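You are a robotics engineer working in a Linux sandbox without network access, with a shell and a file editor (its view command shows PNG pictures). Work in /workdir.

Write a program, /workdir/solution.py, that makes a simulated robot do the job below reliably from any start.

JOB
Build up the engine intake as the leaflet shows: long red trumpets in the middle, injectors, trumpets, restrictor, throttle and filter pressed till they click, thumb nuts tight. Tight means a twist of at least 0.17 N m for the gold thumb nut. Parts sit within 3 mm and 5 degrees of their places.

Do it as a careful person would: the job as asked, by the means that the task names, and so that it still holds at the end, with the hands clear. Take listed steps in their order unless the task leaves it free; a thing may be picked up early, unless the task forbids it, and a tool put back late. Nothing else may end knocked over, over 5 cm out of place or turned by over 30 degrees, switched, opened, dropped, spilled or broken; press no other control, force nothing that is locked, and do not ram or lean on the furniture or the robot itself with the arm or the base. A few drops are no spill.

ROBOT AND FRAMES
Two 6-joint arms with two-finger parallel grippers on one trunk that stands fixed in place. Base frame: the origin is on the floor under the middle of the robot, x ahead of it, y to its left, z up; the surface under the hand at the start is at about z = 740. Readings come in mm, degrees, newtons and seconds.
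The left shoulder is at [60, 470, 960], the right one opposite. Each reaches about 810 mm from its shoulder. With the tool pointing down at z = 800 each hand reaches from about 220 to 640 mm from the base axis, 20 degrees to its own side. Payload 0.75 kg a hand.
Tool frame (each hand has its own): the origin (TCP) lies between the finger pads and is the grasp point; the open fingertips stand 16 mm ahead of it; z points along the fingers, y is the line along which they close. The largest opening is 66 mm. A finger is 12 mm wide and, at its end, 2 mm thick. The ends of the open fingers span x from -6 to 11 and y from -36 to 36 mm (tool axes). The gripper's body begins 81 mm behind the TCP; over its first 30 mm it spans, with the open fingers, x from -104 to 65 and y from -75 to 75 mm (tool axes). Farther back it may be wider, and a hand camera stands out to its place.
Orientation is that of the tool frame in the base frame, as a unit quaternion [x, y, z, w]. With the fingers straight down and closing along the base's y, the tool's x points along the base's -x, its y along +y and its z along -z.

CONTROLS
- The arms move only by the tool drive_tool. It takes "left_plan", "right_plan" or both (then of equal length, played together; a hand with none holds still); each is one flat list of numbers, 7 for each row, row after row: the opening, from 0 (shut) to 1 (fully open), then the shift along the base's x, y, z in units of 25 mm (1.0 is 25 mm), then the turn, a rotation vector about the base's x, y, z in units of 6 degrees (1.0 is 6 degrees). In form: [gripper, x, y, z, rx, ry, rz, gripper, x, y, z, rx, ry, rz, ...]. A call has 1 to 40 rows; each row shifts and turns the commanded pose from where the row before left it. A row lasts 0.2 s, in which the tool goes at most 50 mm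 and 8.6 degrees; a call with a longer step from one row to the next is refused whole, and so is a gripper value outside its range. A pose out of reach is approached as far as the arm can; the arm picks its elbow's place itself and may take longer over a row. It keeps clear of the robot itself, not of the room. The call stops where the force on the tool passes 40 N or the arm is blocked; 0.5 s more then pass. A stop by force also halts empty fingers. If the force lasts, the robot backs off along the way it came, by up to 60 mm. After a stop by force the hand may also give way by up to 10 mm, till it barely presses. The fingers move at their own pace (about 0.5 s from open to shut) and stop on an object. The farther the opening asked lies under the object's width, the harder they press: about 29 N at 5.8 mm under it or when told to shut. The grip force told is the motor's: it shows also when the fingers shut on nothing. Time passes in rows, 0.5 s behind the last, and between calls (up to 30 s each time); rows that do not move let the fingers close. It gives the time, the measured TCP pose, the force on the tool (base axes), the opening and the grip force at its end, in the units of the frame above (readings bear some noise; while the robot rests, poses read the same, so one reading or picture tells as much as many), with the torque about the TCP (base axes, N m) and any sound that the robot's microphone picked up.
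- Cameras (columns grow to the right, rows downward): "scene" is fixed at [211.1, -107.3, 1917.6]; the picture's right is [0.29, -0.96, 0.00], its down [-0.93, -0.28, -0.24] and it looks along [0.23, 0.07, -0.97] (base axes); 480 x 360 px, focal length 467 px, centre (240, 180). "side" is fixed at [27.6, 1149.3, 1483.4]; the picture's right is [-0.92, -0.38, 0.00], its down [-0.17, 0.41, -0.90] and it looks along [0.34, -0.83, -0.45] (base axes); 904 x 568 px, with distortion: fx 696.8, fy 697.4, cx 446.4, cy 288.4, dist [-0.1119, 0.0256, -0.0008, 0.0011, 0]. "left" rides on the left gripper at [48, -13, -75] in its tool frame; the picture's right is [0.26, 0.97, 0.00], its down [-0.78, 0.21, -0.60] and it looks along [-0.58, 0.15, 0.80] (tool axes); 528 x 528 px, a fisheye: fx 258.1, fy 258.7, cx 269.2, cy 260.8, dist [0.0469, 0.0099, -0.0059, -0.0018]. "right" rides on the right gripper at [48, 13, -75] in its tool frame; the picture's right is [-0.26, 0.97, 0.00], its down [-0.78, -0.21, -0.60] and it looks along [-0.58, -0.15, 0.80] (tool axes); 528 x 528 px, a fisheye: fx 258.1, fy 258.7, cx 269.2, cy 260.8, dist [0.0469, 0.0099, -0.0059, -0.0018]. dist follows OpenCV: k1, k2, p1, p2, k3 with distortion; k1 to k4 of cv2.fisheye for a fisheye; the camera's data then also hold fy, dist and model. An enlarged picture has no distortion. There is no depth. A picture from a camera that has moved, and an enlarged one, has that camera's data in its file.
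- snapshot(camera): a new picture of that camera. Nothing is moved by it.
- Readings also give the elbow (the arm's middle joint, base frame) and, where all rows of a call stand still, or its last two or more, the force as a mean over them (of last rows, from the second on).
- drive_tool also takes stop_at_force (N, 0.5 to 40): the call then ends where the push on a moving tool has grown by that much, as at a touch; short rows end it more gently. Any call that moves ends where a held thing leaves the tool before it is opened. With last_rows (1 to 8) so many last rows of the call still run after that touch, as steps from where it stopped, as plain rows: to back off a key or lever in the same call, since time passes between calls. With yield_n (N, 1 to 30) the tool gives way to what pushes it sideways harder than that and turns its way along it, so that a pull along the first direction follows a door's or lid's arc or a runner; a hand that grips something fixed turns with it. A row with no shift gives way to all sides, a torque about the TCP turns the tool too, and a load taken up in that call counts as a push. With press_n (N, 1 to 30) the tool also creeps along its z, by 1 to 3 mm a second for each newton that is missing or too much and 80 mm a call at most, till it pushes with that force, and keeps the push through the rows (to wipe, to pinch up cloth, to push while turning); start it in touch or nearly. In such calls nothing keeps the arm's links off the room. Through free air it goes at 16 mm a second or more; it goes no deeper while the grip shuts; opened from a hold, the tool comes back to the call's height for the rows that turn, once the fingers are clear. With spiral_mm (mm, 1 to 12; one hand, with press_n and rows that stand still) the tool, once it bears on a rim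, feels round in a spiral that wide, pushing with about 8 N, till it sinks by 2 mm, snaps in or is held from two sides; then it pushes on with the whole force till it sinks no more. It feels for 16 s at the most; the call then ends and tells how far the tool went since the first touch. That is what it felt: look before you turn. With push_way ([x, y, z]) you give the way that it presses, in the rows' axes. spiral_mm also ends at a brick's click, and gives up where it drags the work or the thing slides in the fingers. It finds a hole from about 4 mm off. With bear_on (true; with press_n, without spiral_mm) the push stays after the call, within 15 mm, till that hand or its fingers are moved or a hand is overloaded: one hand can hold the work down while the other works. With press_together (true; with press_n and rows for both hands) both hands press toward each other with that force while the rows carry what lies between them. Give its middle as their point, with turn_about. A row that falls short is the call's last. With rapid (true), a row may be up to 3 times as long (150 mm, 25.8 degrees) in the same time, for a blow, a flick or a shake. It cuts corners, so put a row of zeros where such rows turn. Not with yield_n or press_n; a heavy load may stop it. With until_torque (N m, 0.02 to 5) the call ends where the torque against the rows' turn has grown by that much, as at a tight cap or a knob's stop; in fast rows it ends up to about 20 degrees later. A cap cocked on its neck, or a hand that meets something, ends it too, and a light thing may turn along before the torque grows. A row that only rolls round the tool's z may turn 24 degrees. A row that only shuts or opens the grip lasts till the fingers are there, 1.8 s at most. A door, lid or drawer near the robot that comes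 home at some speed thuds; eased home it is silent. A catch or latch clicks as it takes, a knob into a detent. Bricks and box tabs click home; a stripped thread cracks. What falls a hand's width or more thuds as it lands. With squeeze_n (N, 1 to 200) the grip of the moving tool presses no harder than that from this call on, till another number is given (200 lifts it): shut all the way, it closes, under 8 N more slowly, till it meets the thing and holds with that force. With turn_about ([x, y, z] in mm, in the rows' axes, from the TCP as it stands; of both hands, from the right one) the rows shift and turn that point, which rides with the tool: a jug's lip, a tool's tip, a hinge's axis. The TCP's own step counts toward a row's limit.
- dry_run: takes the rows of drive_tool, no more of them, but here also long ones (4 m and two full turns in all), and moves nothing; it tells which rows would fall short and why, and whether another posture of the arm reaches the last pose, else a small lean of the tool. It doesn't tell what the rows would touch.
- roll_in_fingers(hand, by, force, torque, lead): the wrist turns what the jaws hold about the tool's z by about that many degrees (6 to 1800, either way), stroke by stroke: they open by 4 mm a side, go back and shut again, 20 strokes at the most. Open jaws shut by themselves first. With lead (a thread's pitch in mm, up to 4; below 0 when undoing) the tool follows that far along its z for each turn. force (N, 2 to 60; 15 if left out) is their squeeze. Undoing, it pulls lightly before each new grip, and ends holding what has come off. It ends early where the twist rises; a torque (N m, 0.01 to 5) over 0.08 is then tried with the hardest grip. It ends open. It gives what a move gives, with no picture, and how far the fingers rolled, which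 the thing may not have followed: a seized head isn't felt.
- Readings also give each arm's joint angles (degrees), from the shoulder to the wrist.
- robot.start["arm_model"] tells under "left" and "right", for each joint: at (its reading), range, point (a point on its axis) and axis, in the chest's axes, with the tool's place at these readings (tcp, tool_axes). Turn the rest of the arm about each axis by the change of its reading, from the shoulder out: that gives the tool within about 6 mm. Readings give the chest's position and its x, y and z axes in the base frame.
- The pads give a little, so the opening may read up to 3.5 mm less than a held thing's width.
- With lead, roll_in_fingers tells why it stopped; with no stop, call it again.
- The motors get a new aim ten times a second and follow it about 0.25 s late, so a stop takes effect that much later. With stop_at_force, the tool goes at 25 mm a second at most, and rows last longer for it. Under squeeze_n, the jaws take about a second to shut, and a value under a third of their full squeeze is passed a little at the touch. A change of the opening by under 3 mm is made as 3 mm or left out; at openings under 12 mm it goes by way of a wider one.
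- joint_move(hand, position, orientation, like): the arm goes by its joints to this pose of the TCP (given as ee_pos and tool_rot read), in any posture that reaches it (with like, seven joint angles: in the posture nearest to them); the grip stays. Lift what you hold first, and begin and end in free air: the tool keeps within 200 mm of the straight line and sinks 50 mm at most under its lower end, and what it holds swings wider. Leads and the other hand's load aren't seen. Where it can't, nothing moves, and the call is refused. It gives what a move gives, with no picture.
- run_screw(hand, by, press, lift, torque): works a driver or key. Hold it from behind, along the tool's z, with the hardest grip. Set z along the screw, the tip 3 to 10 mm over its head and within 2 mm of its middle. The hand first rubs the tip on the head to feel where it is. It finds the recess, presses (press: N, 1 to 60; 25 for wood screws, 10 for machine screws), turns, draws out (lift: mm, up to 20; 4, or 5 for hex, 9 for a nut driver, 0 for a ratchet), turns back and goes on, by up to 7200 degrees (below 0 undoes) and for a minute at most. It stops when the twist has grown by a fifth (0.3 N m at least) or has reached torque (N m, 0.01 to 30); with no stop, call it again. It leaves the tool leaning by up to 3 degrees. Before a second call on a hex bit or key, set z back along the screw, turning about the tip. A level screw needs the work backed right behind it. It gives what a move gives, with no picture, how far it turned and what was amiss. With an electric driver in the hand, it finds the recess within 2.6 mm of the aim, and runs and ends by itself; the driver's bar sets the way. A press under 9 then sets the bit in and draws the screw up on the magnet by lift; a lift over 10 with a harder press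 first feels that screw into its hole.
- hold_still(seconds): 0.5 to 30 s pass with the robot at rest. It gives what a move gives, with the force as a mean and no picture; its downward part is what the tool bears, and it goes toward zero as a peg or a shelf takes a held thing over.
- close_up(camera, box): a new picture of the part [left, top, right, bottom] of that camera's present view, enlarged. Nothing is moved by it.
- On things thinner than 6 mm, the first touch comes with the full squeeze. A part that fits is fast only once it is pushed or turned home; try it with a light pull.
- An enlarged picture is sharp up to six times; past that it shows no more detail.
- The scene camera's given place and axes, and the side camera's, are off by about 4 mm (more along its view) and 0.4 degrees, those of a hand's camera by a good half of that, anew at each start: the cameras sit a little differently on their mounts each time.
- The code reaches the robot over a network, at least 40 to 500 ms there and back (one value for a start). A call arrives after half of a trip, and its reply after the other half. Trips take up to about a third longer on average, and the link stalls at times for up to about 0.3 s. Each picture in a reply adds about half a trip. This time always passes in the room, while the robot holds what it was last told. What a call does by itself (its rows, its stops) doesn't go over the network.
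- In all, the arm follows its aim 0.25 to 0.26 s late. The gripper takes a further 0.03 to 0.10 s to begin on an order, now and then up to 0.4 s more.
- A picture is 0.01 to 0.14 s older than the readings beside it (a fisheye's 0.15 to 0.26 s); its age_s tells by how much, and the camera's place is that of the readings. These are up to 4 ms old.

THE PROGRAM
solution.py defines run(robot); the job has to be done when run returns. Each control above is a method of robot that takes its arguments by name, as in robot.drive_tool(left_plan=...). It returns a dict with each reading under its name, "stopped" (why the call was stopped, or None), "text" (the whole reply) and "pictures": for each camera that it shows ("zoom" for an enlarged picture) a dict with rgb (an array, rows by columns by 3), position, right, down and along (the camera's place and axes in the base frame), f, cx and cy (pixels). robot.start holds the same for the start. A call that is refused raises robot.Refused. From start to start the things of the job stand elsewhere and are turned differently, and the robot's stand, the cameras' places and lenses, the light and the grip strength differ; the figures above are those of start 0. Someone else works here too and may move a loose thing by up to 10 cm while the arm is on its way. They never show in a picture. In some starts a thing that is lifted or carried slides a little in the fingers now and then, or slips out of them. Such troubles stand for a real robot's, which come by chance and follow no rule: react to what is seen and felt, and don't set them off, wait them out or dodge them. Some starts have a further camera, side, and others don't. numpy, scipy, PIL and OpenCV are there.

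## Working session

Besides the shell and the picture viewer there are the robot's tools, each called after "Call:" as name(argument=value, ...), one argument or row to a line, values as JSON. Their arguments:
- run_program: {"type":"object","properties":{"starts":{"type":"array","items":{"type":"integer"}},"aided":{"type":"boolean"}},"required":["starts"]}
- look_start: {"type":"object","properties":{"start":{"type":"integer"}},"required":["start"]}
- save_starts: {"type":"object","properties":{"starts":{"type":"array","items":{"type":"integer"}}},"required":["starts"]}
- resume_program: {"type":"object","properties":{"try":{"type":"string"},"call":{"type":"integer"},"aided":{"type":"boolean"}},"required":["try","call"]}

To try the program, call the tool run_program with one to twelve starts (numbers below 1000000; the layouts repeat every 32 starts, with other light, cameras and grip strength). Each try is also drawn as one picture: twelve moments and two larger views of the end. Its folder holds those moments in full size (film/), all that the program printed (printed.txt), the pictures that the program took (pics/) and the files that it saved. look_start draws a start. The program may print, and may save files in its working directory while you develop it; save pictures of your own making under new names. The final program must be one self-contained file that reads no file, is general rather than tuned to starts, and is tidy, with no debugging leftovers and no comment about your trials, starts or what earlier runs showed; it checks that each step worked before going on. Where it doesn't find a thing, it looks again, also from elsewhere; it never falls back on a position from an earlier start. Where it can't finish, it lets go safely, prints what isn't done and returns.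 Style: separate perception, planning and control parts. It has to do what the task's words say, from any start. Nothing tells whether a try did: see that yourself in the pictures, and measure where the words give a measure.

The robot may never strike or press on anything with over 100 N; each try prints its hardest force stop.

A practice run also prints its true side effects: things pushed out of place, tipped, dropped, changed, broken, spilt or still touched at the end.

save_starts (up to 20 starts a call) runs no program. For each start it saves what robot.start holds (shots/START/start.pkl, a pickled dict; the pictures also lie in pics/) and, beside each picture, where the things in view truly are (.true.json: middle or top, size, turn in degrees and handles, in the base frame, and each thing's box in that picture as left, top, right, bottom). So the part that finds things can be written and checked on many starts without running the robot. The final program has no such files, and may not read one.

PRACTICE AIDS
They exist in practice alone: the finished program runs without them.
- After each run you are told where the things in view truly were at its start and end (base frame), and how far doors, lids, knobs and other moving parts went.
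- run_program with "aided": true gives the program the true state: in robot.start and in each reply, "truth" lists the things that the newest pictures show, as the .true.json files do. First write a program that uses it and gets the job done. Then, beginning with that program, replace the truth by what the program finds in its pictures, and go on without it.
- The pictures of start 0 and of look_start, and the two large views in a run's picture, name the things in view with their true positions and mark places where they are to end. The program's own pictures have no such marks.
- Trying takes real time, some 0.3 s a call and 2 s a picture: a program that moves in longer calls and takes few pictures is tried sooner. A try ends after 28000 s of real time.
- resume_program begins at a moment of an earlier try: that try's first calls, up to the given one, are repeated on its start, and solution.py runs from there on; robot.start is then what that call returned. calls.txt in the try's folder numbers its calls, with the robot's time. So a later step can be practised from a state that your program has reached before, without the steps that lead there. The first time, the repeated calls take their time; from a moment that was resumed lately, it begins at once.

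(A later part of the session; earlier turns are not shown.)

```bash
cd /workdir && cat src/f_plan.py src/g_arm.py
```

```text
# ======================================================================================
# Planning
# ======================================================================================
LONGEST_REACH = 594.0
LEANS, FAN = np.arange(10, 56, 5) * DEG, np.arange(-90, 91, 10) * DEG
PICK_LIFT, RELAY_COST, LONGEST_STROKE = 40.0, 6.0, 150 * DEG
JOINT_RANGE = np.array([[-100, -60, 30, -115, 16, -165], [100, 67, 150, 115, 120, 165]]) * DEG


class Grip:
    """How a kind is held: the height of the pinch on it, its width there, and the headings of
    the tool in its frame (any if None)."""

    def __init__(self, height, width, headings=None, slack=12.0):
        self.height, self.width = height, width
        self.headings = None if headings is None else np.array(headings) * DEG
        self.opening = min(width + slack, FULL_OPENING)


GRIPS = {
    INJECTOR: Grip(33, 16, (-6, 0, 6)),
    PILLAR: Grip(40, 18),
    RAIL: Grip(12, 22, (-90, 90)),
    NUT: Grip(11.5, 23),
    SHORT: Grip(31, 52),
    LONG: Grip(45, 52),
    COVER: Grip(74.5, 46, range(-180, 180, 10)),
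    RESTRICTOR: Grip(56, 43),
    THROTTLE: Grip(25, 45, [*range(40, 141, 10), *range(-140, -39, 10)]),
    FILTER: Grip(58, 48),
}


def ease(arm, T):
    """How far the joints stay from the ends of their useful range at a pose; negative if beyond."""
    q = arm.calibration.joints(T)
    return np.minimum(q - JOINT_RANGE[0], JOINT_RANGE[1] - q).min()


def clearance(balls, poses, bodies, within):
    """For each pose, the least gap between balls that ride with it and the table or the bodies."""
    poses = np.reshape(poses, (-1, 4, 4))
    centres = balls[:, :3] @ poses[:, :3, :3].transpose(0, 2, 1) + poses[:, None, :3, 3]
    gaps = centres[..., 2] - TABLE_Z + 2.0
    low, high = centres.min((0, 1)), centres.max((0, 1))
    reach = within + balls[:, 3].max()
    for body in bodies:
        corners = np.vstack(bounding_corners(body))
        if (corners.min(0) - reach < high).all() and (corners.max(0) + reach > low).all():
            gaps = np.minimum(gaps, body.distance(centres, reach))
    return np.minimum((gaps - balls[:, 3]).min(1), within)


def load_balls(kind, in_tool):
    """Balls in the tool frame that mark the bottom and the top of a held thing."""
    grid = np.stack(np.meshgrid(*[np.linspace(a, b, int((b - a) / 14) + 2) for a, b in zip(kind.low[:2], kind.high[:2])],
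                                [0, kind.height / 2]), -1).reshape(-1, 3)
    if not kind.period:
        grid[:, :2] /= np.maximum(length(grid[:, :2]) / kind.high[0], 1)[:, None]
    return np.c_[apply(in_tool, grid), np.zeros(len(grid))]


def natural_heading(arm, point):
    return np.arctan2(*(point - arm.shoulder)[1::-1])


def stance_costs(arm, point, headings, lean, grip, obstacles, lift):
    """What it costs to pinch at a point from each heading and to rise from there by `lift`: infinite
    if it can't be done, otherwise low where the arm is at ease and the hand has room."""
    poses = [hand_pose(point, heading, lean) for heading in headings]
    eases = np.array([min(ease(arm, T), ease(arm, shifted(T, lift * UP))) for T in poses])
    costs = np.full(len(poses), np.inf)
    possible = np.flatnonzero(eases > 0)
    if len(possible):
        balls = hand_balls(grip.opening, arm.mount[:3, 3])
        balls[:, 3] += np.interp(-balls[:, 2], (-10, 70), (0, 4))
        column = [shifted(poses[k], rise * UP) for k in possible for rise in (0, 12, 25, 45)]
        room = clearance(balls, column, obstacles, 6.0).reshape(-1, 4).min(1)
        askew = wrap(np.asarray(headings)[possible] - natural_heading(arm, point))
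        costs[possible] = np.where(room > 0, (6 - room) ** 2 / 6 + 3 * np.exp(-eases[possible] / (6 * DEG))
                                   + (askew / (60 * DEG)) ** 2 + ((lean - 22 * DEG) / (22 * DEG)) ** 2, np.inf)
    return costs


class Transfer:
    """How an arm takes a thing to a goal: the tool's poses at both ends, and the cost."""

    def __init__(self, cost=np.inf, arm=None, thing=None, pick=None, place=None):
        self.cost, self.arm, self.thing, self.pick, self.place = cost, arm, thing, pick, place
        self.goal = None if thing is None else place @ inv(pick) @ thing.T


class Planner:
    """Plans transfers among things that stand still."""

    def __init__(self, arms, things, table):
        self.arms, self.things, self.table, self.known = arms, things, table, {}

    def stances(self, arm, thing, T, lift):
        """The pinch point on a thing at T, the headings to try, and their costs for each lean."""
        key = (arm.name, thing.kind.name, T.tobytes())
            grip, obstacles = GRIPS[thing.kind], [other for other in self.things if other is not thing]
            point = apply(T, (0, 0, grip.height))
            headings = natural_heading(arm, point) + FAN if grip.headings is None else yaw_of(T) + grip.headings
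            costs = np.array([stance_costs(arm, point, headings, lean, grip, obstacles, lift) for lean in LEANS])
            self.known[key] = point, headings, costs

    def transfer(self, arm, thing, goal, lift, moved=None):
        """The best way for this arm to take a thing (from the pose `moved`, if given) to a goal, which
        it has to enter from `lift` above."""
        source, here, picks = self.stances(arm, thing, thing.T if moved is None else moved, PICK_LIFT)
        best = Transfer()
        if np.isinf(picks).all():
            return best
        for turn in np.arange(0, 6.2, thing.kind.period or 7):
            target, there, places = self.stances(arm, thing, goal @ upright(0, 0, 0, turn), lift)
            if thing.kind.period:
                costs = picks + places
                lean, a = np.unravel_index(costs.argmin(), costs.shape)
                b = a
            else:
                lean = (picks.min(1) + places.min(1)).argmin()
                a, b = picks[lean].argmin(), places[lean].argmin()
            cost = picks[lean, a] + places[lean, b]
            if cost < best.cost:
                best = Transfer(cost, arm, thing, hand_pose(source, here[a], LEANS[lean]), hand_pose(target, there[b], LEANS[lean]))
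        return best

    def resting_places(self, thing, arms):
        """Free poses on the table for a thing, those first that are handy for both of the arms."""
        obstacles = [other for other in self.things if other is not thing]
        foot = load_balls(thing.kind, np.eye(4))[:, :3] + 8 * UP
        places = []
        for yaw in np.arange(0, thing.kind.period or 0.1, 15 * DEG if thing.kind.period == np.pi else 45 * DEG):
            poses = np.array([upright(x, y, TABLE_Z, yaw) for x in range(260, 560, 30) for y in range(-390, 391, 30)])
            points = foot @ poses[0, :3, :3].T + poses[:, None, :3, 3]
            room = np.min([body.distance(points, 45.0).min(1) for body in obstacles], 0)
            within = -self.table.distance(points).max(1)
            handy = sum(((length(poses[:, :2, 3] - arm.shoulder[:2]) - 500) / 130) ** 4 for arm in arms)
            places += [(h + ((45 - r) / 20) ** 2, T) for h, r, w, T in zip(handy, room, within, poses) if r > 14 and w > 15]
        return [T for _, T in sorted(places, key=lambda place: place[0])]

    def relay(self, thing, goal, lift):
        """The first leg of the best way to a goal on which the thing is set down once; it bears the whole cost."""
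        easiest = lambda T, rise: min(self.arms, key=lambda arm: self.stances(arm, thing, T, rise)[2].min())
        first, second = easiest(thing.T, PICK_LIFT), easiest(goal, lift)
        best, tried = Transfer(), []
        for T in self.resting_places(thing, (first, second)):
            if len(tried) >= (3 if np.isfinite(best.cost) else 25):
                break
            if all(length(twist_of(inv(T) @ other) / spread(55, 10)) > 1 for other in tried):
                tried.append(T)
                leg = self.transfer(first, thing, T, PICK_LIFT)
                if leg.cost < best.cost:
                    leg.cost += RELAY_COST + self.transfer(second, thing, goal, lift, T).cost
                    best = min(best, leg, key=lambda t: t.cost)
        return best

    def next_move(self, candidates, goal, lift):
        """The cheapest transfer that brings one of the candidates to the goal, or on its way there."""
        cheapest = lambda transfers: min(transfers, key=lambda t: t.cost)
        direct = cheapest(self.transfer(arm, thing, goal, lift) for thing in candidates for arm in self.arms)
        if direct.cost < RELAY_COST + 3 or candidates[0].kind is INJECTOR:
            return direct
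        handiest = min(candidates, key=lambda t: min(self.stances(arm, t, t.T, PICK_LIFT)[2].min() for arm in self.arms))
        return cheapest([direct, self.relay(handiest, goal, lift)])


def polar(arm, T):
    """A pose as the wrist's distance, bearing and height from the shoulder, the heading against that
    bearing, and the lean."""
    wrist = T[:3, 3] - T[:3, 2] * WRIST_TO_TCP - arm.shoulder
    bearing = np.arctan2(wrist[1], wrist[0])
    return np.array([length(wrist[:2]), bearing, wrist[2], wrap(heading_of(T) - bearing), lean_of(T)])


def from_polar(arm, numbers):
    distance, bearing, height, heading, lean = numbers
    distance = min(distance, np.sqrt(LONGEST_REACH ** 2 - height ** 2))
    R = rot_z(bearing + heading) @ rot_y(np.pi - lean)
    return pose(R, arm.shoulder + (distance * np.cos(bearing), distance * np.sin(bearing), height) + R[:, 2] * WRIST_TO_TCP)


def unfolded(arm, numbers):
    """The pose for polar numbers, with the lean lessened as far as needed to keep the wrist bent."""
    numbers = np.array(numbers)
    while True:
        T = from_polar(arm, numbers)
        q = arm.calibration.joints(T)
        if numbers[4] < 0 or (q[4] > JOINT_RANGE[0, 4] - 2 * DEG and abs(q[3]) < JOINT_RANGE[1, 3] + 5 * DEG):
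            return T
        numbers[4] -= 1 * DEG


def sweep(arm, A, B, step, turn_step):
    """Poses from A (left out) to B on a way that swings about the shoulder."""
    a, b = polar(arm, A), polar(arm, B)
    way = [unfolded(arm, a + (b - a) * t) for t in np.linspace(0, 1, 9)]
    count = int(np.ceil(sum(max(length(Q[:3, 3] - P[:3, 3]) / step, length(rotvec(Q[:3, :3] @ P[:3, :3].T)) / turn_step)
                            for P, Q in zip(way, way[1:]))))
    return [unfolded(arm, a + (b - a) * k / count) for k in range(1, count)] + [B]


def plan_route(arm, goal, balls, obstacles):
    """The corners of a way to the goal: up, across above everything, and down."""
    start, best = arm.tool, (-np.inf, None)
    raised = lambda T, z: unfolded(arm, polar(arm, shifted(T, (z - T[2, 3]) * UP)))
    at_ends = min(clearance(balls, [start, goal], obstacles, 20.0).min() - 1.0, 15.0)
    top = max(start[2, 3], goal[2, 3])
    for corners in [[goal]] + [[raised(start, z), raised(goal, z), goal] for z in np.arange(top, top + 240, 25)]:
        rooms = [clearance(balls, sweep(arm, A, B, 12.0, 5 * DEG), obstacles, 20.0).min() for A, B in zip([start] + corners, corners)]
        needs = [15.0] if len(corners) == 1 else [min(at_ends, 3.0), 15.0, min(at_ends, 3.0)]
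        spare = min(room - need for room, need in zip(rooms, needs))
        if spare >= 0:
            return corners
        best = max(best, (spare, corners), key=lambda entry: entry[0])
    return best[1]


def plan_strokes(arms, nut, obstacles):
    """The arm, the lean and the first and last heading for the best strokes that screw a nut down."""
    grip, options = GRIPS[NUT], []
    point = apply(nut, (0, 0, grip.height))
    for arm in arms:
        headings = natural_heading(arm, point) + np.arange(90, -91, -5) * DEG
        for lean in np.arange(0, 51, 5) * DEG:
            free = np.isfinite(stance_costs(arm, point, headings, lean, grip, obstacles, 14))
            ends = np.flatnonzero(np.diff(np.r_[0, free, 0])).reshape(-1, 2)
            options += [(min(headings[a] - headings[b - 1], LONGEST_STROKE) - lean, arm, lean, headings[a], headings[b - 1]) for a, b in ends]
    _, arm, lean, first, last = max(options, key=lambda option: option[0])
    spare = max(first - last - LONGEST_STROKE, 0) / 2
    return arm, lean, first - spare, last + spare


# ======================================================================================
# Control: one arm
# ======================================================================================
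ROW_SHIFT, ROW_TURN = 42.0, 7.5 * DEG
PIXELS_PER_MM = 4.5
STIFFNESS = np.array([68, 265, 240, 58, 100, 18]) * 1000.0   # N mm per radian


class Calibration:
    """Where an arm's tool and camera truly are at a reading. The numbers are the offsets of the six
    joints, the shift of the shoulder and the twist of the camera on its mount."""

    SIGMA = np.r_[np.full(6, 2.5 * DEG), 8.0, 8.0, 3.0, spread(2.5, 0.3)]
    NOISE = spread(0.35, 0.1)

    def __init__(self, shoulder, mount):
        self.shoulder, self.mount = shoulder, mount
        self.numbers, self.sightings = np.zeros(15), []

    def tool(self, q, numbers=None):
        numbers = self.numbers if numbers is None else numbers
        return shifted(tool_pose(q + numbers[:6]), self.shoulder + numbers[6:9])

    def camera(self, q, numbers=None):
        numbers = self.numbers if numbers is None else numbers
        return self.tool(q, numbers) @ self.mount @ nudge(numbers[9:])

    def joints(self, T):
        return joint_angles(shifted(T, -self.shoulder - self.numbers[6:9])) - self.numbers[:6]

    def learn(self, q, fit, true_pose):
        """Takes in a fit, made about the tool at the reading q, of a thing whose pose is known."""
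        pivot = self.tool(q)
        covariance = np.linalg.inv(fit.info + np.diag(spread(30, 15) ** -2)) + np.diag(self.NOISE ** 2)
        seen = inv(self.camera(q)) @ fit.T @ inv(true_pose) @ pivot
        self.sightings = self.sightings[-39:] + [(q, inv(pivot), seen, np.linalg.inv(np.linalg.cholesky(covariance)))]
        misses = lambda n: np.array([w @ twist_of(back @ self.camera(at, n) @ T) for at, back, T, w in self.sightings])
        for _ in range(2):
            now = misses(self.numbers)
            trust = (1 + (now ** 2).mean(1, keepdims=True) / 6) ** -0.5
            J = np.array([((misses(self.numbers + 1e-3 * s) - now) * trust).ravel() * 1e3 for s in np.diag(self.SIGMA)]).T
            self.numbers = self.numbers - self.SIGMA * np.linalg.solve(
                J.T @ J + np.eye(15), J.T @ (now * trust).ravel() + self.numbers / self.SIGMA)


def friction_lead(q, sense):
    """How far the command must lie from the joint angles q for them to stay there, after each joint
    has last moved in the given sense (-1 to 1). The shoulder's share grows with its load."""
    load = 6.3 * np.sin(q[1] + ELBOW_OFFSET) + 2.4 * np.sin(q[1] + q[2]) + 1.4
    band = np.array([0.07, 0.1 * load, 0.4, 0.08, 0.1, 0.08])
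    return (band * sense - np.array([0, 0.155 * load, 0.37, 0, 0, 0])) * DEG


def jacobian(q):
    """How the pinch moves and the tool turns with each joint."""
    T = tool_pose(q)
    moved = [tool_pose(q + 1e-6 * e) for e in np.eye(6)]
    return np.array([np.r_[apply(M, PINCH) - apply(T, PINCH), rotvec(M[:3, :3] @ T[:3, :3].T)] for M in moved]).T * 1e6


class Arm:
    """Moves one arm along true poses, making up for its offsets and for the friction and the give of
    its joints. In free air the command is known from where the arm has got to; while the hand touches
    something it is kept in `command`."""

    def __init__(self, robot, name):
        self.robot, self.name = robot, name
        self.take(robot.start)
        self.shoulder = np.add(robot.start["chest position"], robot.start["arm_model"][name]["point"][1]).round()
        self.mount = inv(self.read_pose) @ View.of(robot.start["pictures"][name]).T
        self.calibration = Calibration(self.shoulder, self.mount)
        self.sense, self.command = np.zeros(6), None
        self.aim_opening = FULL_OPENING
        self.load, self.in_tool = None, None
        self.sounds = []

    def take(self, reply):
        read = lambda key: np.array(reply[f"{self.name}_{key}"], float)
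        self.read_pose = pose(Rotation.from_quat(read("tool_rot")).as_matrix(), read("ee_pos"))
        self.force, self.moment, self.opening = read("force"), read("moment"), float(read("opening"))
        self.reply = reply

    @property
    def q(self):
        return joint_angles(shifted(self.read_pose, -self.shoulder))

    @property
    def tool(self):
        return self.calibration.tool(self.q)

    def play(self, rows, **options):
        """Drives the rows; tells whether they all ran."""
        for first in range(0, len(rows), 40):
            plan = [float(number) for row in rows[first:first + 40] for number in row]
            self.take(self.robot.drive_tool(**{f"{self.name}_plan": plan}, **options))
            self.sounds.append(str(self.reply.get("heard")))
            if self.reply["stopped"]:
                self.command = self.q if "now the measured one" in self.reply["stopped"] else None
                return False
        return True

    def still(self, count=1):
        return [[self.aim_opening / FULL_OPENING, 0, 0, 0, 0, 0, 0]] * count

    def send(self, commands, touching=False, rest=1, **options):
        """Takes the command through these joint angles, one to a row."""
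        self.command = self.q + friction_lead(self.q, self.before) if self.command is None else self.command
        poses, rows = [tool_pose(q) for q in [self.command, *commands]], []
        for A, B in zip(poses, poses[1:]):
            shift, turn = B[:3, 3] - A[:3, 3], rotvec(B[:3, :3] @ A[:3, :3].T)
            parts = int(max(length(shift) / 49.5, length(turn) / (8.5 * DEG))) + 1
            rows += [[self.aim_opening / FULL_OPENING, *shift / (25 * parts), *turn / (6 * DEG * parts)]] * parts
        self.command = commands[-1] if touching else None
        return self.play(rows + self.still(rest), **options)

    def go(self, joints, **options):
        """Takes the arm through these joint angles."""
        commands, self.before = [], self.sense
        for last, q in zip([self.q, *joints], joints):
            self.sense = np.clip(self.sense + (q - last) / (0.03 * DEG), -1, 1)
            commands.append(q + friction_lead(q, self.sense))
        return self.send(commands, **options)

    def follow(self, poses, opening=None, **options):
        """Goes through poses, one to a row."""
        self.aim_opening = self.aim_opening if opening is None else opening
        return self.go([self.calibration.joints(T) for T in poses], **options)

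    def slide(self, goal, step=ROW_SHIFT, **options):
        """Goes straight to a pose."""
        return self.follow(between(self.tool, goal, step), **options)

    def swing(self, point, lean, heading, **options):
        """Turns the tool about the upright through a point that it pinches."""
        start = heading + wrap(heading_of(self.tool) - heading)
        headings = np.linspace(start, heading, int(abs(heading - start) / (8 * DEG)) + 2)[1:]
        return self.follow([hand_pose(point, h, lean) for h in headings], **options)

    def gap(self, goal):
        """How far the load is above a goal."""
        return (self.tool @ self.in_tool)[2, 3] - goal[2, 3]

    def push(self, force=(0, 0, 0), torque=(0, 0, 0), rows=3):
        """Bears on what the hand touches with a force (N) and a torque (N mm); with neither, it relaxes."""
        q, self.before = self.q, self.sense
        give = jacobian(q).T @ np.r_[force, torque] / STIFFNESS
        self.sense = np.clip(give / (0.5 * DEG), -1, 1)
        start = q + friction_lead(q, self.before) if self.command is None else self.command
        goal = q + friction_lead(q, self.sense) + give
        return self.send([start + (goal - start) * k / rows for k in range(1, rows + 1)], touching=True, rest=2)

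    def settle(self, goal, across=0.7, along=1.5, tries=6):
        """Corrects the pose until the pinch is within `across` of its goal sideways and within `along`
        in height. Joints whose error matters little are left alone, as they would have to cross
        their friction first."""
        stuck = np.zeros(6)
        for _ in range(tries):
            miss = apply(goal, PINCH) - apply(self.tool, PINCH)
            if length(miss[:2]) < across and abs(miss[2]) < along:
                return True
            q = self.q
            step = self.correction(goal, across, along)
            self.go([q + step + stuck * np.sign(step)])
            idle = (np.abs(self.q - q) < 0.3 * np.abs(step)) & (np.abs(step) > 0.04 * DEG)
            stuck = idle * np.array([0.03, 0.15, 0.1, 0.1, 0.1, 0.1]) * DEG
        return False

    def correction(self, goal, across, along):
        """The cheapest change of the joints toward a pose; it is dear to reverse the big ones."""
        tool = self.tool
        scale = np.r_[across, across, along, np.full(3, 1.0 * DEG)] / 2
        gap = np.r_[apply(goal, PINCH) - apply(tool, PINCH), rotvec(goal[:3, :3] @ tool[:3, :3].T)] / scale
        J = jacobian(self.q + self.calibration.numbers[:6]) / scale[:, None]
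        options = []
        for held in itertools.product((0, 1), (0, 1)):
            free = np.array([1, 1 - held[0], 1 - held[1], 1, 1, 1])
            step = np.linalg.solve((J * free).T @ (J * free) + np.eye(6) / (3 * DEG) ** 2, (J * free).T @ gap)
            reversed_ = (step * self.sense < 0) @ np.array([0, 5.0, 2.5, 0, 0, 0])
            options.append((((J @ step - gap) ** 2).sum() + reversed_ + 0.3 * free.sum(), step))
        return min(options, key=lambda option: option[0])[1]

    def set_jaws(self, opening, **options):
        self.aim_opening = opening
        self.play(self.still(), **options)

    def heard(self, sound):
        return any(sound in heard for heard in self.sounds)

    def look(self, around=None, radius=np.inf):
        """A picture from the hand, enlarged to a ball about a point if that is small, and the reading it belongs to."""
        whole = View.of(self.robot.start["pictures"][self.name])
        whole.T = self.calibration.camera(self.q)
        distance = 1.0 if around is None else length(around - whole.T[:3, 3])
        half = max(whole.focal[0] * radius / distance, 44)
        if half > 170:
            view = View.of(self.robot.snapshot(camera=self.name)["pictures"][self.name])
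        else:
            middle = np.clip(whole.project(around), half, whole.size - half)
            box = [float(v) for v in np.r_[middle - half, middle + half]]
            view = View.of(self.robot.close_up(camera=self.name, box=box)["pictures"]["zoom"])
            view = view.shrunk(min(1.0, PIXELS_PER_MM * distance / view.focal[0]))
        q = joint_angles(shifted(view.T @ inv(self.mount), -self.shoulder))
        view.T = self.calibration.camera(q)
        return view, q
```

```bash
cd /workdir && cat src/h_job.py; cat dev/hooks.py dev/xlib.py dev/x7.py dev/p1.py mk.sh
```

```text
# ======================================================================================
# The job
# ======================================================================================
LOOSE_KINDS = (RAIL, RACK, COVER, SHORT, LONG, RESTRICTOR, NUT, FILTER, THROTTLE, PILLAR)
# Where a hand looks at the jig from: x and y (toward its own side) from the jig, height, heading
# against the arm's own, and lean.
SIGHTING_STANCES = ((-130, 110, 215, 0, 15), (-170, 20, 200, 45, 30), (-60, 190, 190, -35, 35), (-150, 60, 185, 10, 38),
                    (-110, 150, 240, -40, 5), (-190, 90, 180, 50, 8), (-70, 60, 200, 0, 28))


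class Trouble(Exception):
    """Something that keeps the job from going on."""


class Job:
    def __init__(self, robot):
        self.robot = robot
        self.arms = [Arm(robot, name) for name in ("left", "right")]
        self.things, self.jig = [], None

    def others(self, *left_out):
        return [thing for thing in self.things if thing not in left_out]

    def travel(self, arm, goal, opening=None):
        balls = hand_balls(max(arm.opening, opening or 0), arm.mount[:3, 3])
        if arm.load:
            balls = np.vstack([balls, load_balls(arm.load.kind, arm.in_tool)])
        corners = plan_route(arm, goal, balls, self.others(arm.load))
        poses = []
        for A, B in zip([arm.tool] + corners, corners):
            if length(twist_of(inv(A) @ B) / spread(3, 1)) > 1 or B is goal:
                poses += sweep(arm, A, B, ROW_SHIFT, ROW_TURN) + [B]
        return arm.follow(poses[:-1], opening)

    def park(self, *arms):
        for arm in arms:
            if length(arm.tool[:3, 3] - self.parking(arm)[:3, 3]) > 40:
                self.travel(arm, self.parking(arm))

    def make_room(self, arm):
        self.park(*[other for other in self.arms if other is not arm])

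    def parking(self, arm):
        side = np.sign(arm.shoulder[1])
        return hand_pose(np.array([230, side * 680, 1080.0]), side * 45 * DEG, 10 * DEG)

    def scene_view(self):
        whole = View.of(self.robot.start["pictures"]["scene"])
        tile = whole.size / 3 + 2
        area = whole.project(np.array([(x, y, TABLE_Z) for x in np.arange(220, 800, 20) for y in np.arange(-540, 541, 20)], float))
        tiles = []
        for corner in itertools.product(*[np.linspace(0, size - side, 3) for size, side in zip(whole.size, tile)]):
            if ((area > corner) & (area < corner + tile)).all(1).any():
                box = [float(v) for v in (*corner, *(corner + tile))]
                tiles.append(View.of(self.robot.close_up(camera="scene", box=box)["pictures"]["zoom"]))
        return plan_view(tiles)

    def survey(self):
        self.park(*self.arms)
        survey = Survey(self.scene_view())
        self.table = survey.table_top()
        self.jig, = survey.find(JIG, [], 1)
        self.things = [self.jig, survey.find_leaflet(self.jig)]
        for kind in LOOSE_KINDS:
            self.things += survey.find(kind, self.things, kind.count)
        rack = next(thing for thing in self.things if thing.kind is RACK)
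        self.things += [Thing(INJECTOR, rack.T @ pose(p=(0, y, RACK_FLOOR_Z))) for y in RACK_SLOTS_Y]

    def sight_jig(self, arm, shift, turn_deg):
        view, q = arm.look()
        tool = arm.calibration.tool(q)
        hiders = [fingers(tool, arm.opening)] + self.others(self.jig)
        fit = EdgeFitter(view, JIG.solids, self.jig.T, spread(shift, turn_deg), pivot=tool, hiders=hiders, step=2.0).run(5)
        if fit.support > 0.35:
            arm.calibration.learn(q, fit, self.jig.T)
        return fit

    def calibrate(self, arm):
        side = np.sign(arm.shoulder[1])
        for x, y, z, heading, lean in SIGHTING_STANCES:
            point = apply(self.jig.T, (x, side * y, z))
            T = hand_pose(point, natural_heading(arm, point) + side * heading * DEG, lean * DEG)
            self.travel(arm, from_polar(arm, polar(arm, T)), FULL_OPENING)
            self.sight_jig(arm, *((8, 3) if len(arm.calibration.sightings) < 2 else (4, 1.5)))

    def inspect(self, arm, thing, sigma, around=None, radius=None):
        """Fits a thing that the hand is above."""
        kind = thing.kind
        view, q = arm.look(apply(thing.T, around or (0, 0, kind.height / 2)), radius or length(kind.high - kind.low) / 2 + 2.5 * sigma[0])
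        hiders = [fingers(arm.calibration.tool(q), arm.opening)] + self.others(thing)
        return EdgeFitter(view, kind.solids, thing.T, sigma, hiders=hiders).run()

    def check_load(self, arm):
        """Looks how the load lies in the fingers."""
        kind = arm.load.kind
        if arm.opening < GRIPS[kind].width - 6:
            raise Trouble(f"the {kind.name} is not in the fingers")
        view, q = arm.look(apply(arm.tool @ arm.in_tool, (0, 0, kind.height / 2)), length(kind.high - kind.low) / 2 + 6)
        tool = arm.calibration.tool(q)
        sigma = spread((2, 1, 2), (1.5, 3, 1.5))
        fit = EdgeFitter(view, kind.solids, tool @ arm.in_tool, sigma, pivot=tool @ pose(p=PINCH), hiders=[fingers(tool, arm.opening)]).run()
        arm.in_tool, arm.load.T = inv(tool) @ fit.T, fit.T

    def pick(self, move):
        arm, thing, kind = move.arm, move.thing, move.thing.kind
        self.make_room(arm)
        grasp = inv(thing.T) @ move.pick
        self.travel(arm, shifted(move.pick, PICK_LIFT * UP), GRIPS[kind].opening)
        turn = 5 if kind is NUT else 2 if kind.period else 0
        fit = self.inspect(arm, thing, spread((4, 4, 2), (0.3, 0.3, turn)))
        if fit.support < 0.35:
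            raise Trouble(f"the {kind.name} is not where it was")
        target = upright(*fit.T[:3, 3], yaw_of(fit.T if kind.period else thing.T)) @ grasp
        thing.T = upright(*fit.T[:3, 3], yaw_of(fit.T))
        arm.slide(shifted(target, 4 * UP), 15)
        arm.settle(target, 1.0, 1.2)
        arm.set_jaws(0, squeeze_n=200)
        arm.load, arm.in_tool = thing, inv(arm.tool) @ thing.T
        arm.slide(shifted(arm.tool, (PICK_LIFT + 5) * UP), 12)
        self.check_load(arm)

    def carrying_pose(self, arm, goal, heading):
        """The tool's pose that puts the load at a goal; a round load may be turned as the heading has it."""
        T = goal @ inv(arm.in_tool)
        period = arm.load.kind.period
        turn = wrap(heading - heading_of(T))
        turn = np.round(turn / period) * period if period else turn
        return goal @ upright(0, 0, 0, turn) @ inv(arm.in_tool)

    def hover(self, move, seat):
        """Brings the load to just above what takes it; returns where the seat is seen to be."""
        arm, heading = move.arm, heading_of(move.place)
        goal = self.jig.T @ seat.T
        self.travel(arm, shifted(self.carrying_pose(arm, goal, heading), (seat.depth + 15) * UP))
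        self.check_load(arm)
        self.sight_jig(arm, 2, 0.7)
        for host in (thing for thing in self.things if thing.kind is seat.host):
            mouth = (0, 0, host.kind.height)
            fit = self.inspect(arm, host, spread((1.5, 1.5, 1.5), (0.3, 0.3, 0.5 if host.kind.period else 0)), mouth, 45)
            if fit.support > 0.4:
                goal = shifted(goal, apply(fit.T, mouth) - apply(host.T, mouth))
        T = shifted(self.carrying_pose(arm, goal, heading), (seat.depth + 3) * UP)
        arm.slide(T, 8)
        arm.settle(T, 0.6, 1.5)
        return goal

    def lower(self, arm, goal):
        """Lets the load down as far as it goes easily, giving way sideways."""
        R = arm.tool[:3, :3]
        while True:
            gap = arm.gap(goal)
            point = apply(arm.tool, PINCH) - min(gap + 4, 22) * UP
            arm.slide(pose(R, point - R @ PINCH), 5, touching=True)
            if not 2.5 < arm.gap(goal) < gap - 4:
                return

    def press(self, arm, forces):
        """Pushes down ever harder till something clicks; tells whether it did."""
        for force in forces:
            arm.push((0, 0, -force))
            if arm.heard("snap"):
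                return True
        return False

    def release(self, arm):
        thing = arm.load
        arm.push()
        thing.T = arm.tool @ arm.in_tool
        arm.set_jaws(GRIPS[thing.kind].opening)
        arm.load = None
        arm.slide(shifted(arm.tool, PICK_LIFT * UP), 12)

    def put_down(self, move):
        arm, thing = move.arm, move.thing
        self.travel(arm, shifted(self.carrying_pose(arm, move.goal, heading_of(move.place)), 20 * UP))
        self.check_load(arm)
        arm.slide(shifted(self.carrying_pose(arm, move.goal, heading_of(move.place)), 5 * UP), 8)
        self.lower(arm, move.goal)
        self.release(arm)
        thing.T = upright(*thing.T[:2, 3], TABLE_Z, yaw_of(thing.T))

    def mount_part(self, move, seat):
        arm, thing = move.arm, move.thing
        goal = self.hover(move, seat)
        arm.sounds = []
        self.lower(arm, goal)
        self.press(arm, (8, 14, 20, 26, 32) if seat.kind in CLICKING else (4,))
        self.release(arm)
        thing.T, thing.seat = goal, seat
        self.inspect(arm, thing, spread((1, 1, 3), (1, 1, 2 if seat.kind.period else 0)))

    def screw_down(self, nut):
        arm, lean, first, last = plan_strokes(self.arms, nut.T, self.others(nut))
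        self.make_room(arm)
        nut.T = shifted(nut.T, 6 * UP)
        self.travel(arm, hand_pose(apply(nut.T, (0, 0, 35)), first, lean), GRIPS[NUT].opening)
        for _ in range(int(10 * 2 * np.pi / (first - last))):
            fit = self.inspect(arm, nut, spread((1.5, 1.5, 1.5), (0.3, 0.3, 5)))
            nut.T = upright(*fit.T[:3, 3], yaw_of(fit.T))
            point = apply(nut.T, (0, 0, 10))
            arm.settle(hand_pose(point, first, lean), 2.0, 1.5)
            start = heading_of(arm.tool)
            arm.set_jaws(0, squeeze_n=24)
            free = arm.swing(point - UP, lean, last, touching=True, until_torque=0.22)
            turned = wrap(start - heading_of(arm.tool))
            arm.push()
            arm.set_jaws(GRIPS[NUT].opening)
            if not free and turned < 25 * DEG:
                break
            arm.swing(point, lean, first)
        arm.slide(shifted(arm.tool, PICK_LIFT * UP), 12)

    def install(self, seat):
        for _ in range(3):
            loose = [thing for thing in self.things if thing.kind is seat.kind and thing.seat is None]
            move = Planner(self.arms, self.things, self.table).next_move(loose, self.jig.T @ seat.T, seat.depth + 12)
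            self.pick(move)
            if move.goal[2, 3] > TABLE_Z + 5:
                break
            self.put_down(move)
        self.mount_part(move, seat)
        if seat.kind is NUT:
            self.screw_down(move.thing)

    def in_order(self, seats):
        """The seats of a step, those first that lie farthest from the parts, so that no part is carried past its like."""
        middle = np.mean([thing.T[1, 3] for thing in self.things if thing.kind is seats[0].kind and thing.seat is None])
        return sorted(seats, key=lambda seat: -abs((self.jig.T @ seat.T)[1, 3] - middle))

# ---------------- development hooks (never part of the final program)
import pickle, time, os, sys, traceback
np.set_printoptions(precision=2, suppress=True, linewidth=200)
class Spy:
    def __init__(s, robot, first=0):
        s._r=robot; s.start=robot.start; s.Refused=robot.Refused; s.n=first; s.clock=0; s.log=[]; s.out=open('log.txt','w'); s.fits=0; s.t0=time.time()
    def __getattr__(s, name):
        f=getattr(s._r,name)
        def call(**kw):
            s.n+=1
            r=f(**kw); s.clock=r.get('clock',s.clock)
            s.log.append((s.n,name,kw,{k:v for k,v in r.items() if k!='pictures'}))
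            extra=[l.replace('tool went since the first touch','went') for l in r['text'].split('\n') if not l.startswith(('left','right','clock','chest','stopped','stops so'))] if name not in('snapshot','close_up') else []
            if r.get('stopped') or extra: say('  !',name if name!='drive_tool' else '',{k:v for k,v in kw.items() if 'plan' not in k and k!='push_way'},(r.get('stopped') or '').replace('the commanded pose is now the measured one','CMD=MEAS').replace('it sank and bears again, or is held from two sides','SANK').replace('stopped in ',''),extra)
            return r
        return call
SPY=None
def say(*a):
    print('%4d %6.1f'%(SPY.n,SPY.clock),*a,file=SPY.out,flush=True)
def picture(view,fitter=None,fit=None,s=1):
    im=cv2.resize(view.rgb,None,fx=s,fy=s,interpolation=cv2.INTER_CUBIC)
    if fitter is not None and len(getattr(fitter,'points',()))>0:
        uv,n,_=fitter.image(fit.twist); gap,st=fitter.offsets(uv,n,0.8)
        for p,g,w in zip(uv,gap,st):
            cv2.circle(im,tuple(np.round(((p+0.5)*s-0.5)*16).astype(int)),12,(0,255,0) if abs(g)<0.8 and w>0.4 else (255,0,255),-1,cv2.LINE_AA,4)
    return im
_run=EdgeFitter.run
def _spy_run(self,*a,**k):
    t=time.time(); f=_run(self,*a,**k)
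    if self.view.T[2,3]<1500:
        name=next((k.name for k in ALL_KINDS if k.solids is self.solids),'mix').replace(' ','_')
        SPY.fits+=1; os.makedirs('fits',exist_ok=True); tag='fits/%04d_%03d_%s'%(SPY.n,SPY.fits,name)
        cv2.imwrite(tag+'.jpg',picture(self.view,self,f)[...,::-1])
        dump_fit(tag,self,f,name)
        say('  fit',name,'sup %.2f n %d'%(f.support,f.count),f.twist/spread(1,1),'%.1fs'%(time.time()-t))
    return f
def dump_fit(tag,F,f,name):
    v=F.view
    pickle.dump(dict(rgb=cv2.imencode('.png',v.rgb)[1],T=v.T,focal=v.focal,centre=v.centre,fisheye=v.fisheye,name=name,guess=F.guess,sigma=F.sigma,pivot=F.pivot,fit=f.T,step=F.step,
        hiders=[(h.kind.name,h.T) if hasattr(h,'kind') else ([s.corners for s in h.solids if hasattr(s,'corners')],h.T) for h in F.hiders]),open(tag+'.pkl','wb'))
EdgeFitter.run=_spy_run
ALL_KINDS=[v for v in list(globals().values()) if isinstance(v,Kind)]
def plain(o):
    if isinstance(o,Kind): return ('KIND',o.name)
    return None
class _P(pickle.Pickler):
    def persistent_id(s,o):
        if isinstance(o,Kind): return 'K:'+o.name
        if isinstance(o,Spy): return 'robot'
        if isinstance(o,type) and globals().get(o.__name__) is o and o.__module__==Kind.__module__: return 'C:'+o.__name__
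        for k in ALL_KINDS:
            if o is k.solids: return 'S:'+k.name
class _U(pickle.Unpickler):
    def persistent_load(s,p):
        if p=='robot': return SPY
        if p[0]=='C': return globals()[p[2:]]
        k=next(k for k in ALL_KINDS if k.name==p[2:]); return k if p[0]=='K' else k.solids
def checkpoint(job,name):
    SPY.hold_still(seconds=0.5)
    _P(open('cp_%s.pkl'%name,'wb')).dump((SPY.n,job,FIRST)); say('CHECKPOINT',name); print('cp',name,SPY.n)
def restore(path):
    global FIRST
    n,job,FIRST=_U(open(path,'rb')).load(); SPY.n=n; r=SPY.start; SPY.start=FIRST
    for a in job.arms: a.take(r)
    return job
def run(robot):
    global SPY,FIRST
    SPY=Spy(robot); FIRST=robot.start
    try: main(SPY)
    except Exception: say(traceback.format_exc()); print(traceback.format_exc()[-900:])
    finally: pickle.dump(SPY.log,open('calls.pkl','wb')); print('real %.0fs'%(time.time()-SPY.t0))
def keep(view,name):
    os.makedirs('keep',exist_ok=True); cv2.imwrite('keep/%04d_%s.png'%(SPY.n,name),view.rgb[...,::-1])
    pickle.dump((view.T,view.focal,view.centre,view.fisheye),open('keep/%04d_%s.pkl'%(SPY.n,name),'wb'))
def side_zoom(X,half,name):
    p=SPY.start['pictures'].get('side')
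    if p is None: return
    v=View.of(p); P=apply(inv(v.T),X); x=P[:2]/P[2]; r2=x@x; uv=x*(1+p['dist'][0]*r2+p['dist'][1]*r2*r2)*v.focal+v.centre; h=half*v.focal[0]/P[2]
    keep(View.of(SPY.close_up(camera='side',box=[float(a) for a in (uv[0]-h,uv[1]-h*.63,uv[0]+h,uv[1]+h*.63)])['pictures']['zoom']),name)
JOB=None; SEAT=None
def state(arm,tag=''):
    T=arm.tool; say(tag,arm.name[0],'pinch',apply(inv(JOB.jig.T),apply(T,PINCH)).round(1),'h %.0f l %.0f r %.1f'%(heading_of(T)/DEG,lean_of(T)/DEG,T[2,1]/DEG),'F',arm.force,'Mz',arm.moment[2],'open',arm.opening,arm.reply[arm.name+'_grip_force'])
def rel(T,seat):
    D=inv(JOB.jig.T@seat.T)@T; return np.r_[D[:3,3],D[0,2]/DEG,D[1,2]/DEG,wrap(yaw_of(D),seat.kind.period or 7)/DEG].round(1)
def where(arm,seat,tag):
    say(tag,'off',rel(arm.tool@arm.in_tool,seat),'Fz',arm.force[2],'open',arm.opening)
def truth(name,near=None):
    r=SPY.log[-1][3].get('truth')
    if r is None: return ''
    r=r['things'] if isinstance(r,dict) else r
    L=[t for t in r if name in t['name']]
    if near is not None and L: L=[min(L,key=lambda t:length(np.array(t['centre'])-near))]
    return ['T %s z%s yaw %s tilt %s'%(t['centre'][:2],t.get('foot_top_z'),t.get('yaw'),t.get('tilt')) for t in L]
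TRUE_NAME={'fuel rail':'fuel rail','thumb nut':'nut','short trumpet':'short','long trumpet':'long','plenum cover':'cover','air filter':'filter'}
def true_of(thing,T=None): return truth(TRUE_NAME.get(thing.kind.name,thing.kind.name),apply(thing.T if T is None else T,(0,0,thing.kind.height/2)))
def after(cls,name,hook,before=None):
    f=getattr(cls,name)
    def g(s,*a,**k):
        if before: before(s,*a,**k)
        r=f(s,*a,**k)
        if hook: hook(r,s,*a,**k)
        return r
    setattr(cls,name,g)
def _seat(s,seat):
    global SEAT,JOB
    SEAT=seat; JOB=s; say('=====',seat.kind.name,seat.T[:3,3])
after(Job,'install',None,_seat)
after(Planner,'next_move',lambda m,s,*a: say('PLAN','%.1f'%m.cost,*((m.arm.name,'lean %.0f pick %.0f place %.0f'%(lean_of(m.pick)/DEG,heading_of(m.pick)/DEG,heading_of(m.place)/DEG),m.thing.T[:2,3].round(),m.goal[:3,3].round()) if m.arm else ())))
after(Job,'hover',lambda g,s,m,seat:(say('goal',rel(g,seat)),where(m.arm,seat,'hover')))
after(Job,'lower',lambda r,s,arm,*a:where(arm,SEAT,'low'))
after(Arm,'push',lambda r,arm,force=(0,0,0),*a,**k: where(arm,SEAT,'push %d'%-force[2]) if arm.load and force[2] else None)
after(Job,'check_load',lambda r,s,arm,*a:say('load',twist_of(inv(pose(p=PINCH))@arm.in_tool@pose(p=(0,0,GRIPS[arm.load.kind].height)))[:3].round(1),'tilt %.1f'%(tilt_of(arm.load.T)/DEG),'open',arm.opening,*true_of(arm.load)))
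after(Job,'inspect',lambda f,s,arm,thing,*a: say('SEEN',thing.kind.name,rel(f.T,thing.seat),*true_of(thing,f.T)) if thing.seat else None)
after(Arm,'swing',lambda r,arm,*a,**k: state(arm,'swung') if k else None)
_ps=plan_strokes
def plan_strokes(*a):
    r=_ps(*a); say('STROKES',r[0].name,np.array(r[1:])/DEG); return r
def main(robot):
    global JOB
    job=JOB=restore('/workdir/runs/015_start0/cp_fuel_rail.pkl')
    for t in job.things:
        if t.seat: t.seat.host=None
    for name,seats in LEAFLET_STEPS[3:]:
        for seat in job.in_order(seats):
            job.install(seat); side_zoom(apply(job.jig.T@seat.T,(0,0,20)),130,name.replace(' ','_'))
        checkpoint(job,name.replace(' ','_'))
from fl import *
class FakeArm:
    def __init__(s,name):
        s.name=name; sd=1 if name=='left' else -1; s.shoulder=np.array([60,470.*sd,960]); s.mount=pose(p=(48,-13*sd,-75)); s.calibration=Calibration(s.shoulder,s.mount)
arms=[FakeArm('left'),FakeArm('right')]
def layout(i):
    things=[Thing(KINDS[n.replace(' ','_')],T) for n,T in pickle.load(open(f'/workdir/tmp/lay{i}.pkl','rb'))]
    rack=next(t for t in things if t.kind is RACK)
    things+=[Thing(INJECTOR,rack.T@pose(p=(0,y,RACK_FLOOR_Z))) for y in RACK_SLOTS_Y]
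    return things
if __name__=='__main__':
  for i in map(int,sys.argv[1:]):
    things=layout(i); jig=things[0]; table=Slab(rectangle(250,1000,-700,700),-1000,3000); out=[]; t0=time.time()
    for name,seats in LEAFLET_STEPS:
        loose=[t for t in things if t.kind in [s.kind for s in seats] and t.seat is None]; my=np.mean([t.T[1,3] for t in loose])
        o=name[:4]+':'
        for seat in sorted(seats,key=lambda s:-abs((jig.T@s.T)[1,3]-my)):
            for k in range(3):
                m=Planner(arms,things,table).next_move([t for t in things if t.kind is seat.kind and t.seat is None],jig.T@seat.T,seat.depth+12)
                if m.arm is None: o+=' FAIL'; break
                m.thing.T=m.goal; done=m.goal[2,3]>TABLE_Z+5
                o+=' %s%d/%.0f%s'%(m.arm.name[0].upper(),round(lean_of(m.pick)/DEG),m.cost,'' if done else '>')
                if done: m.thing.seat=seat; break
        out.append(o)
    print(i,jig.T[:2,3].round(),' | '.join(out),'%.0fs'%(time.time()-t0))
#!/bin/bash
cd /workdir; export LC_ALL=C
if [ -z "$1" ]; then cat src/*.py > solution.py; else cat src/*.py dev/hooks.py dev/xlib.py dev/$1.py > solution.py; fi
python -c "exec(open('/workdir/solution.py').read())"
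```

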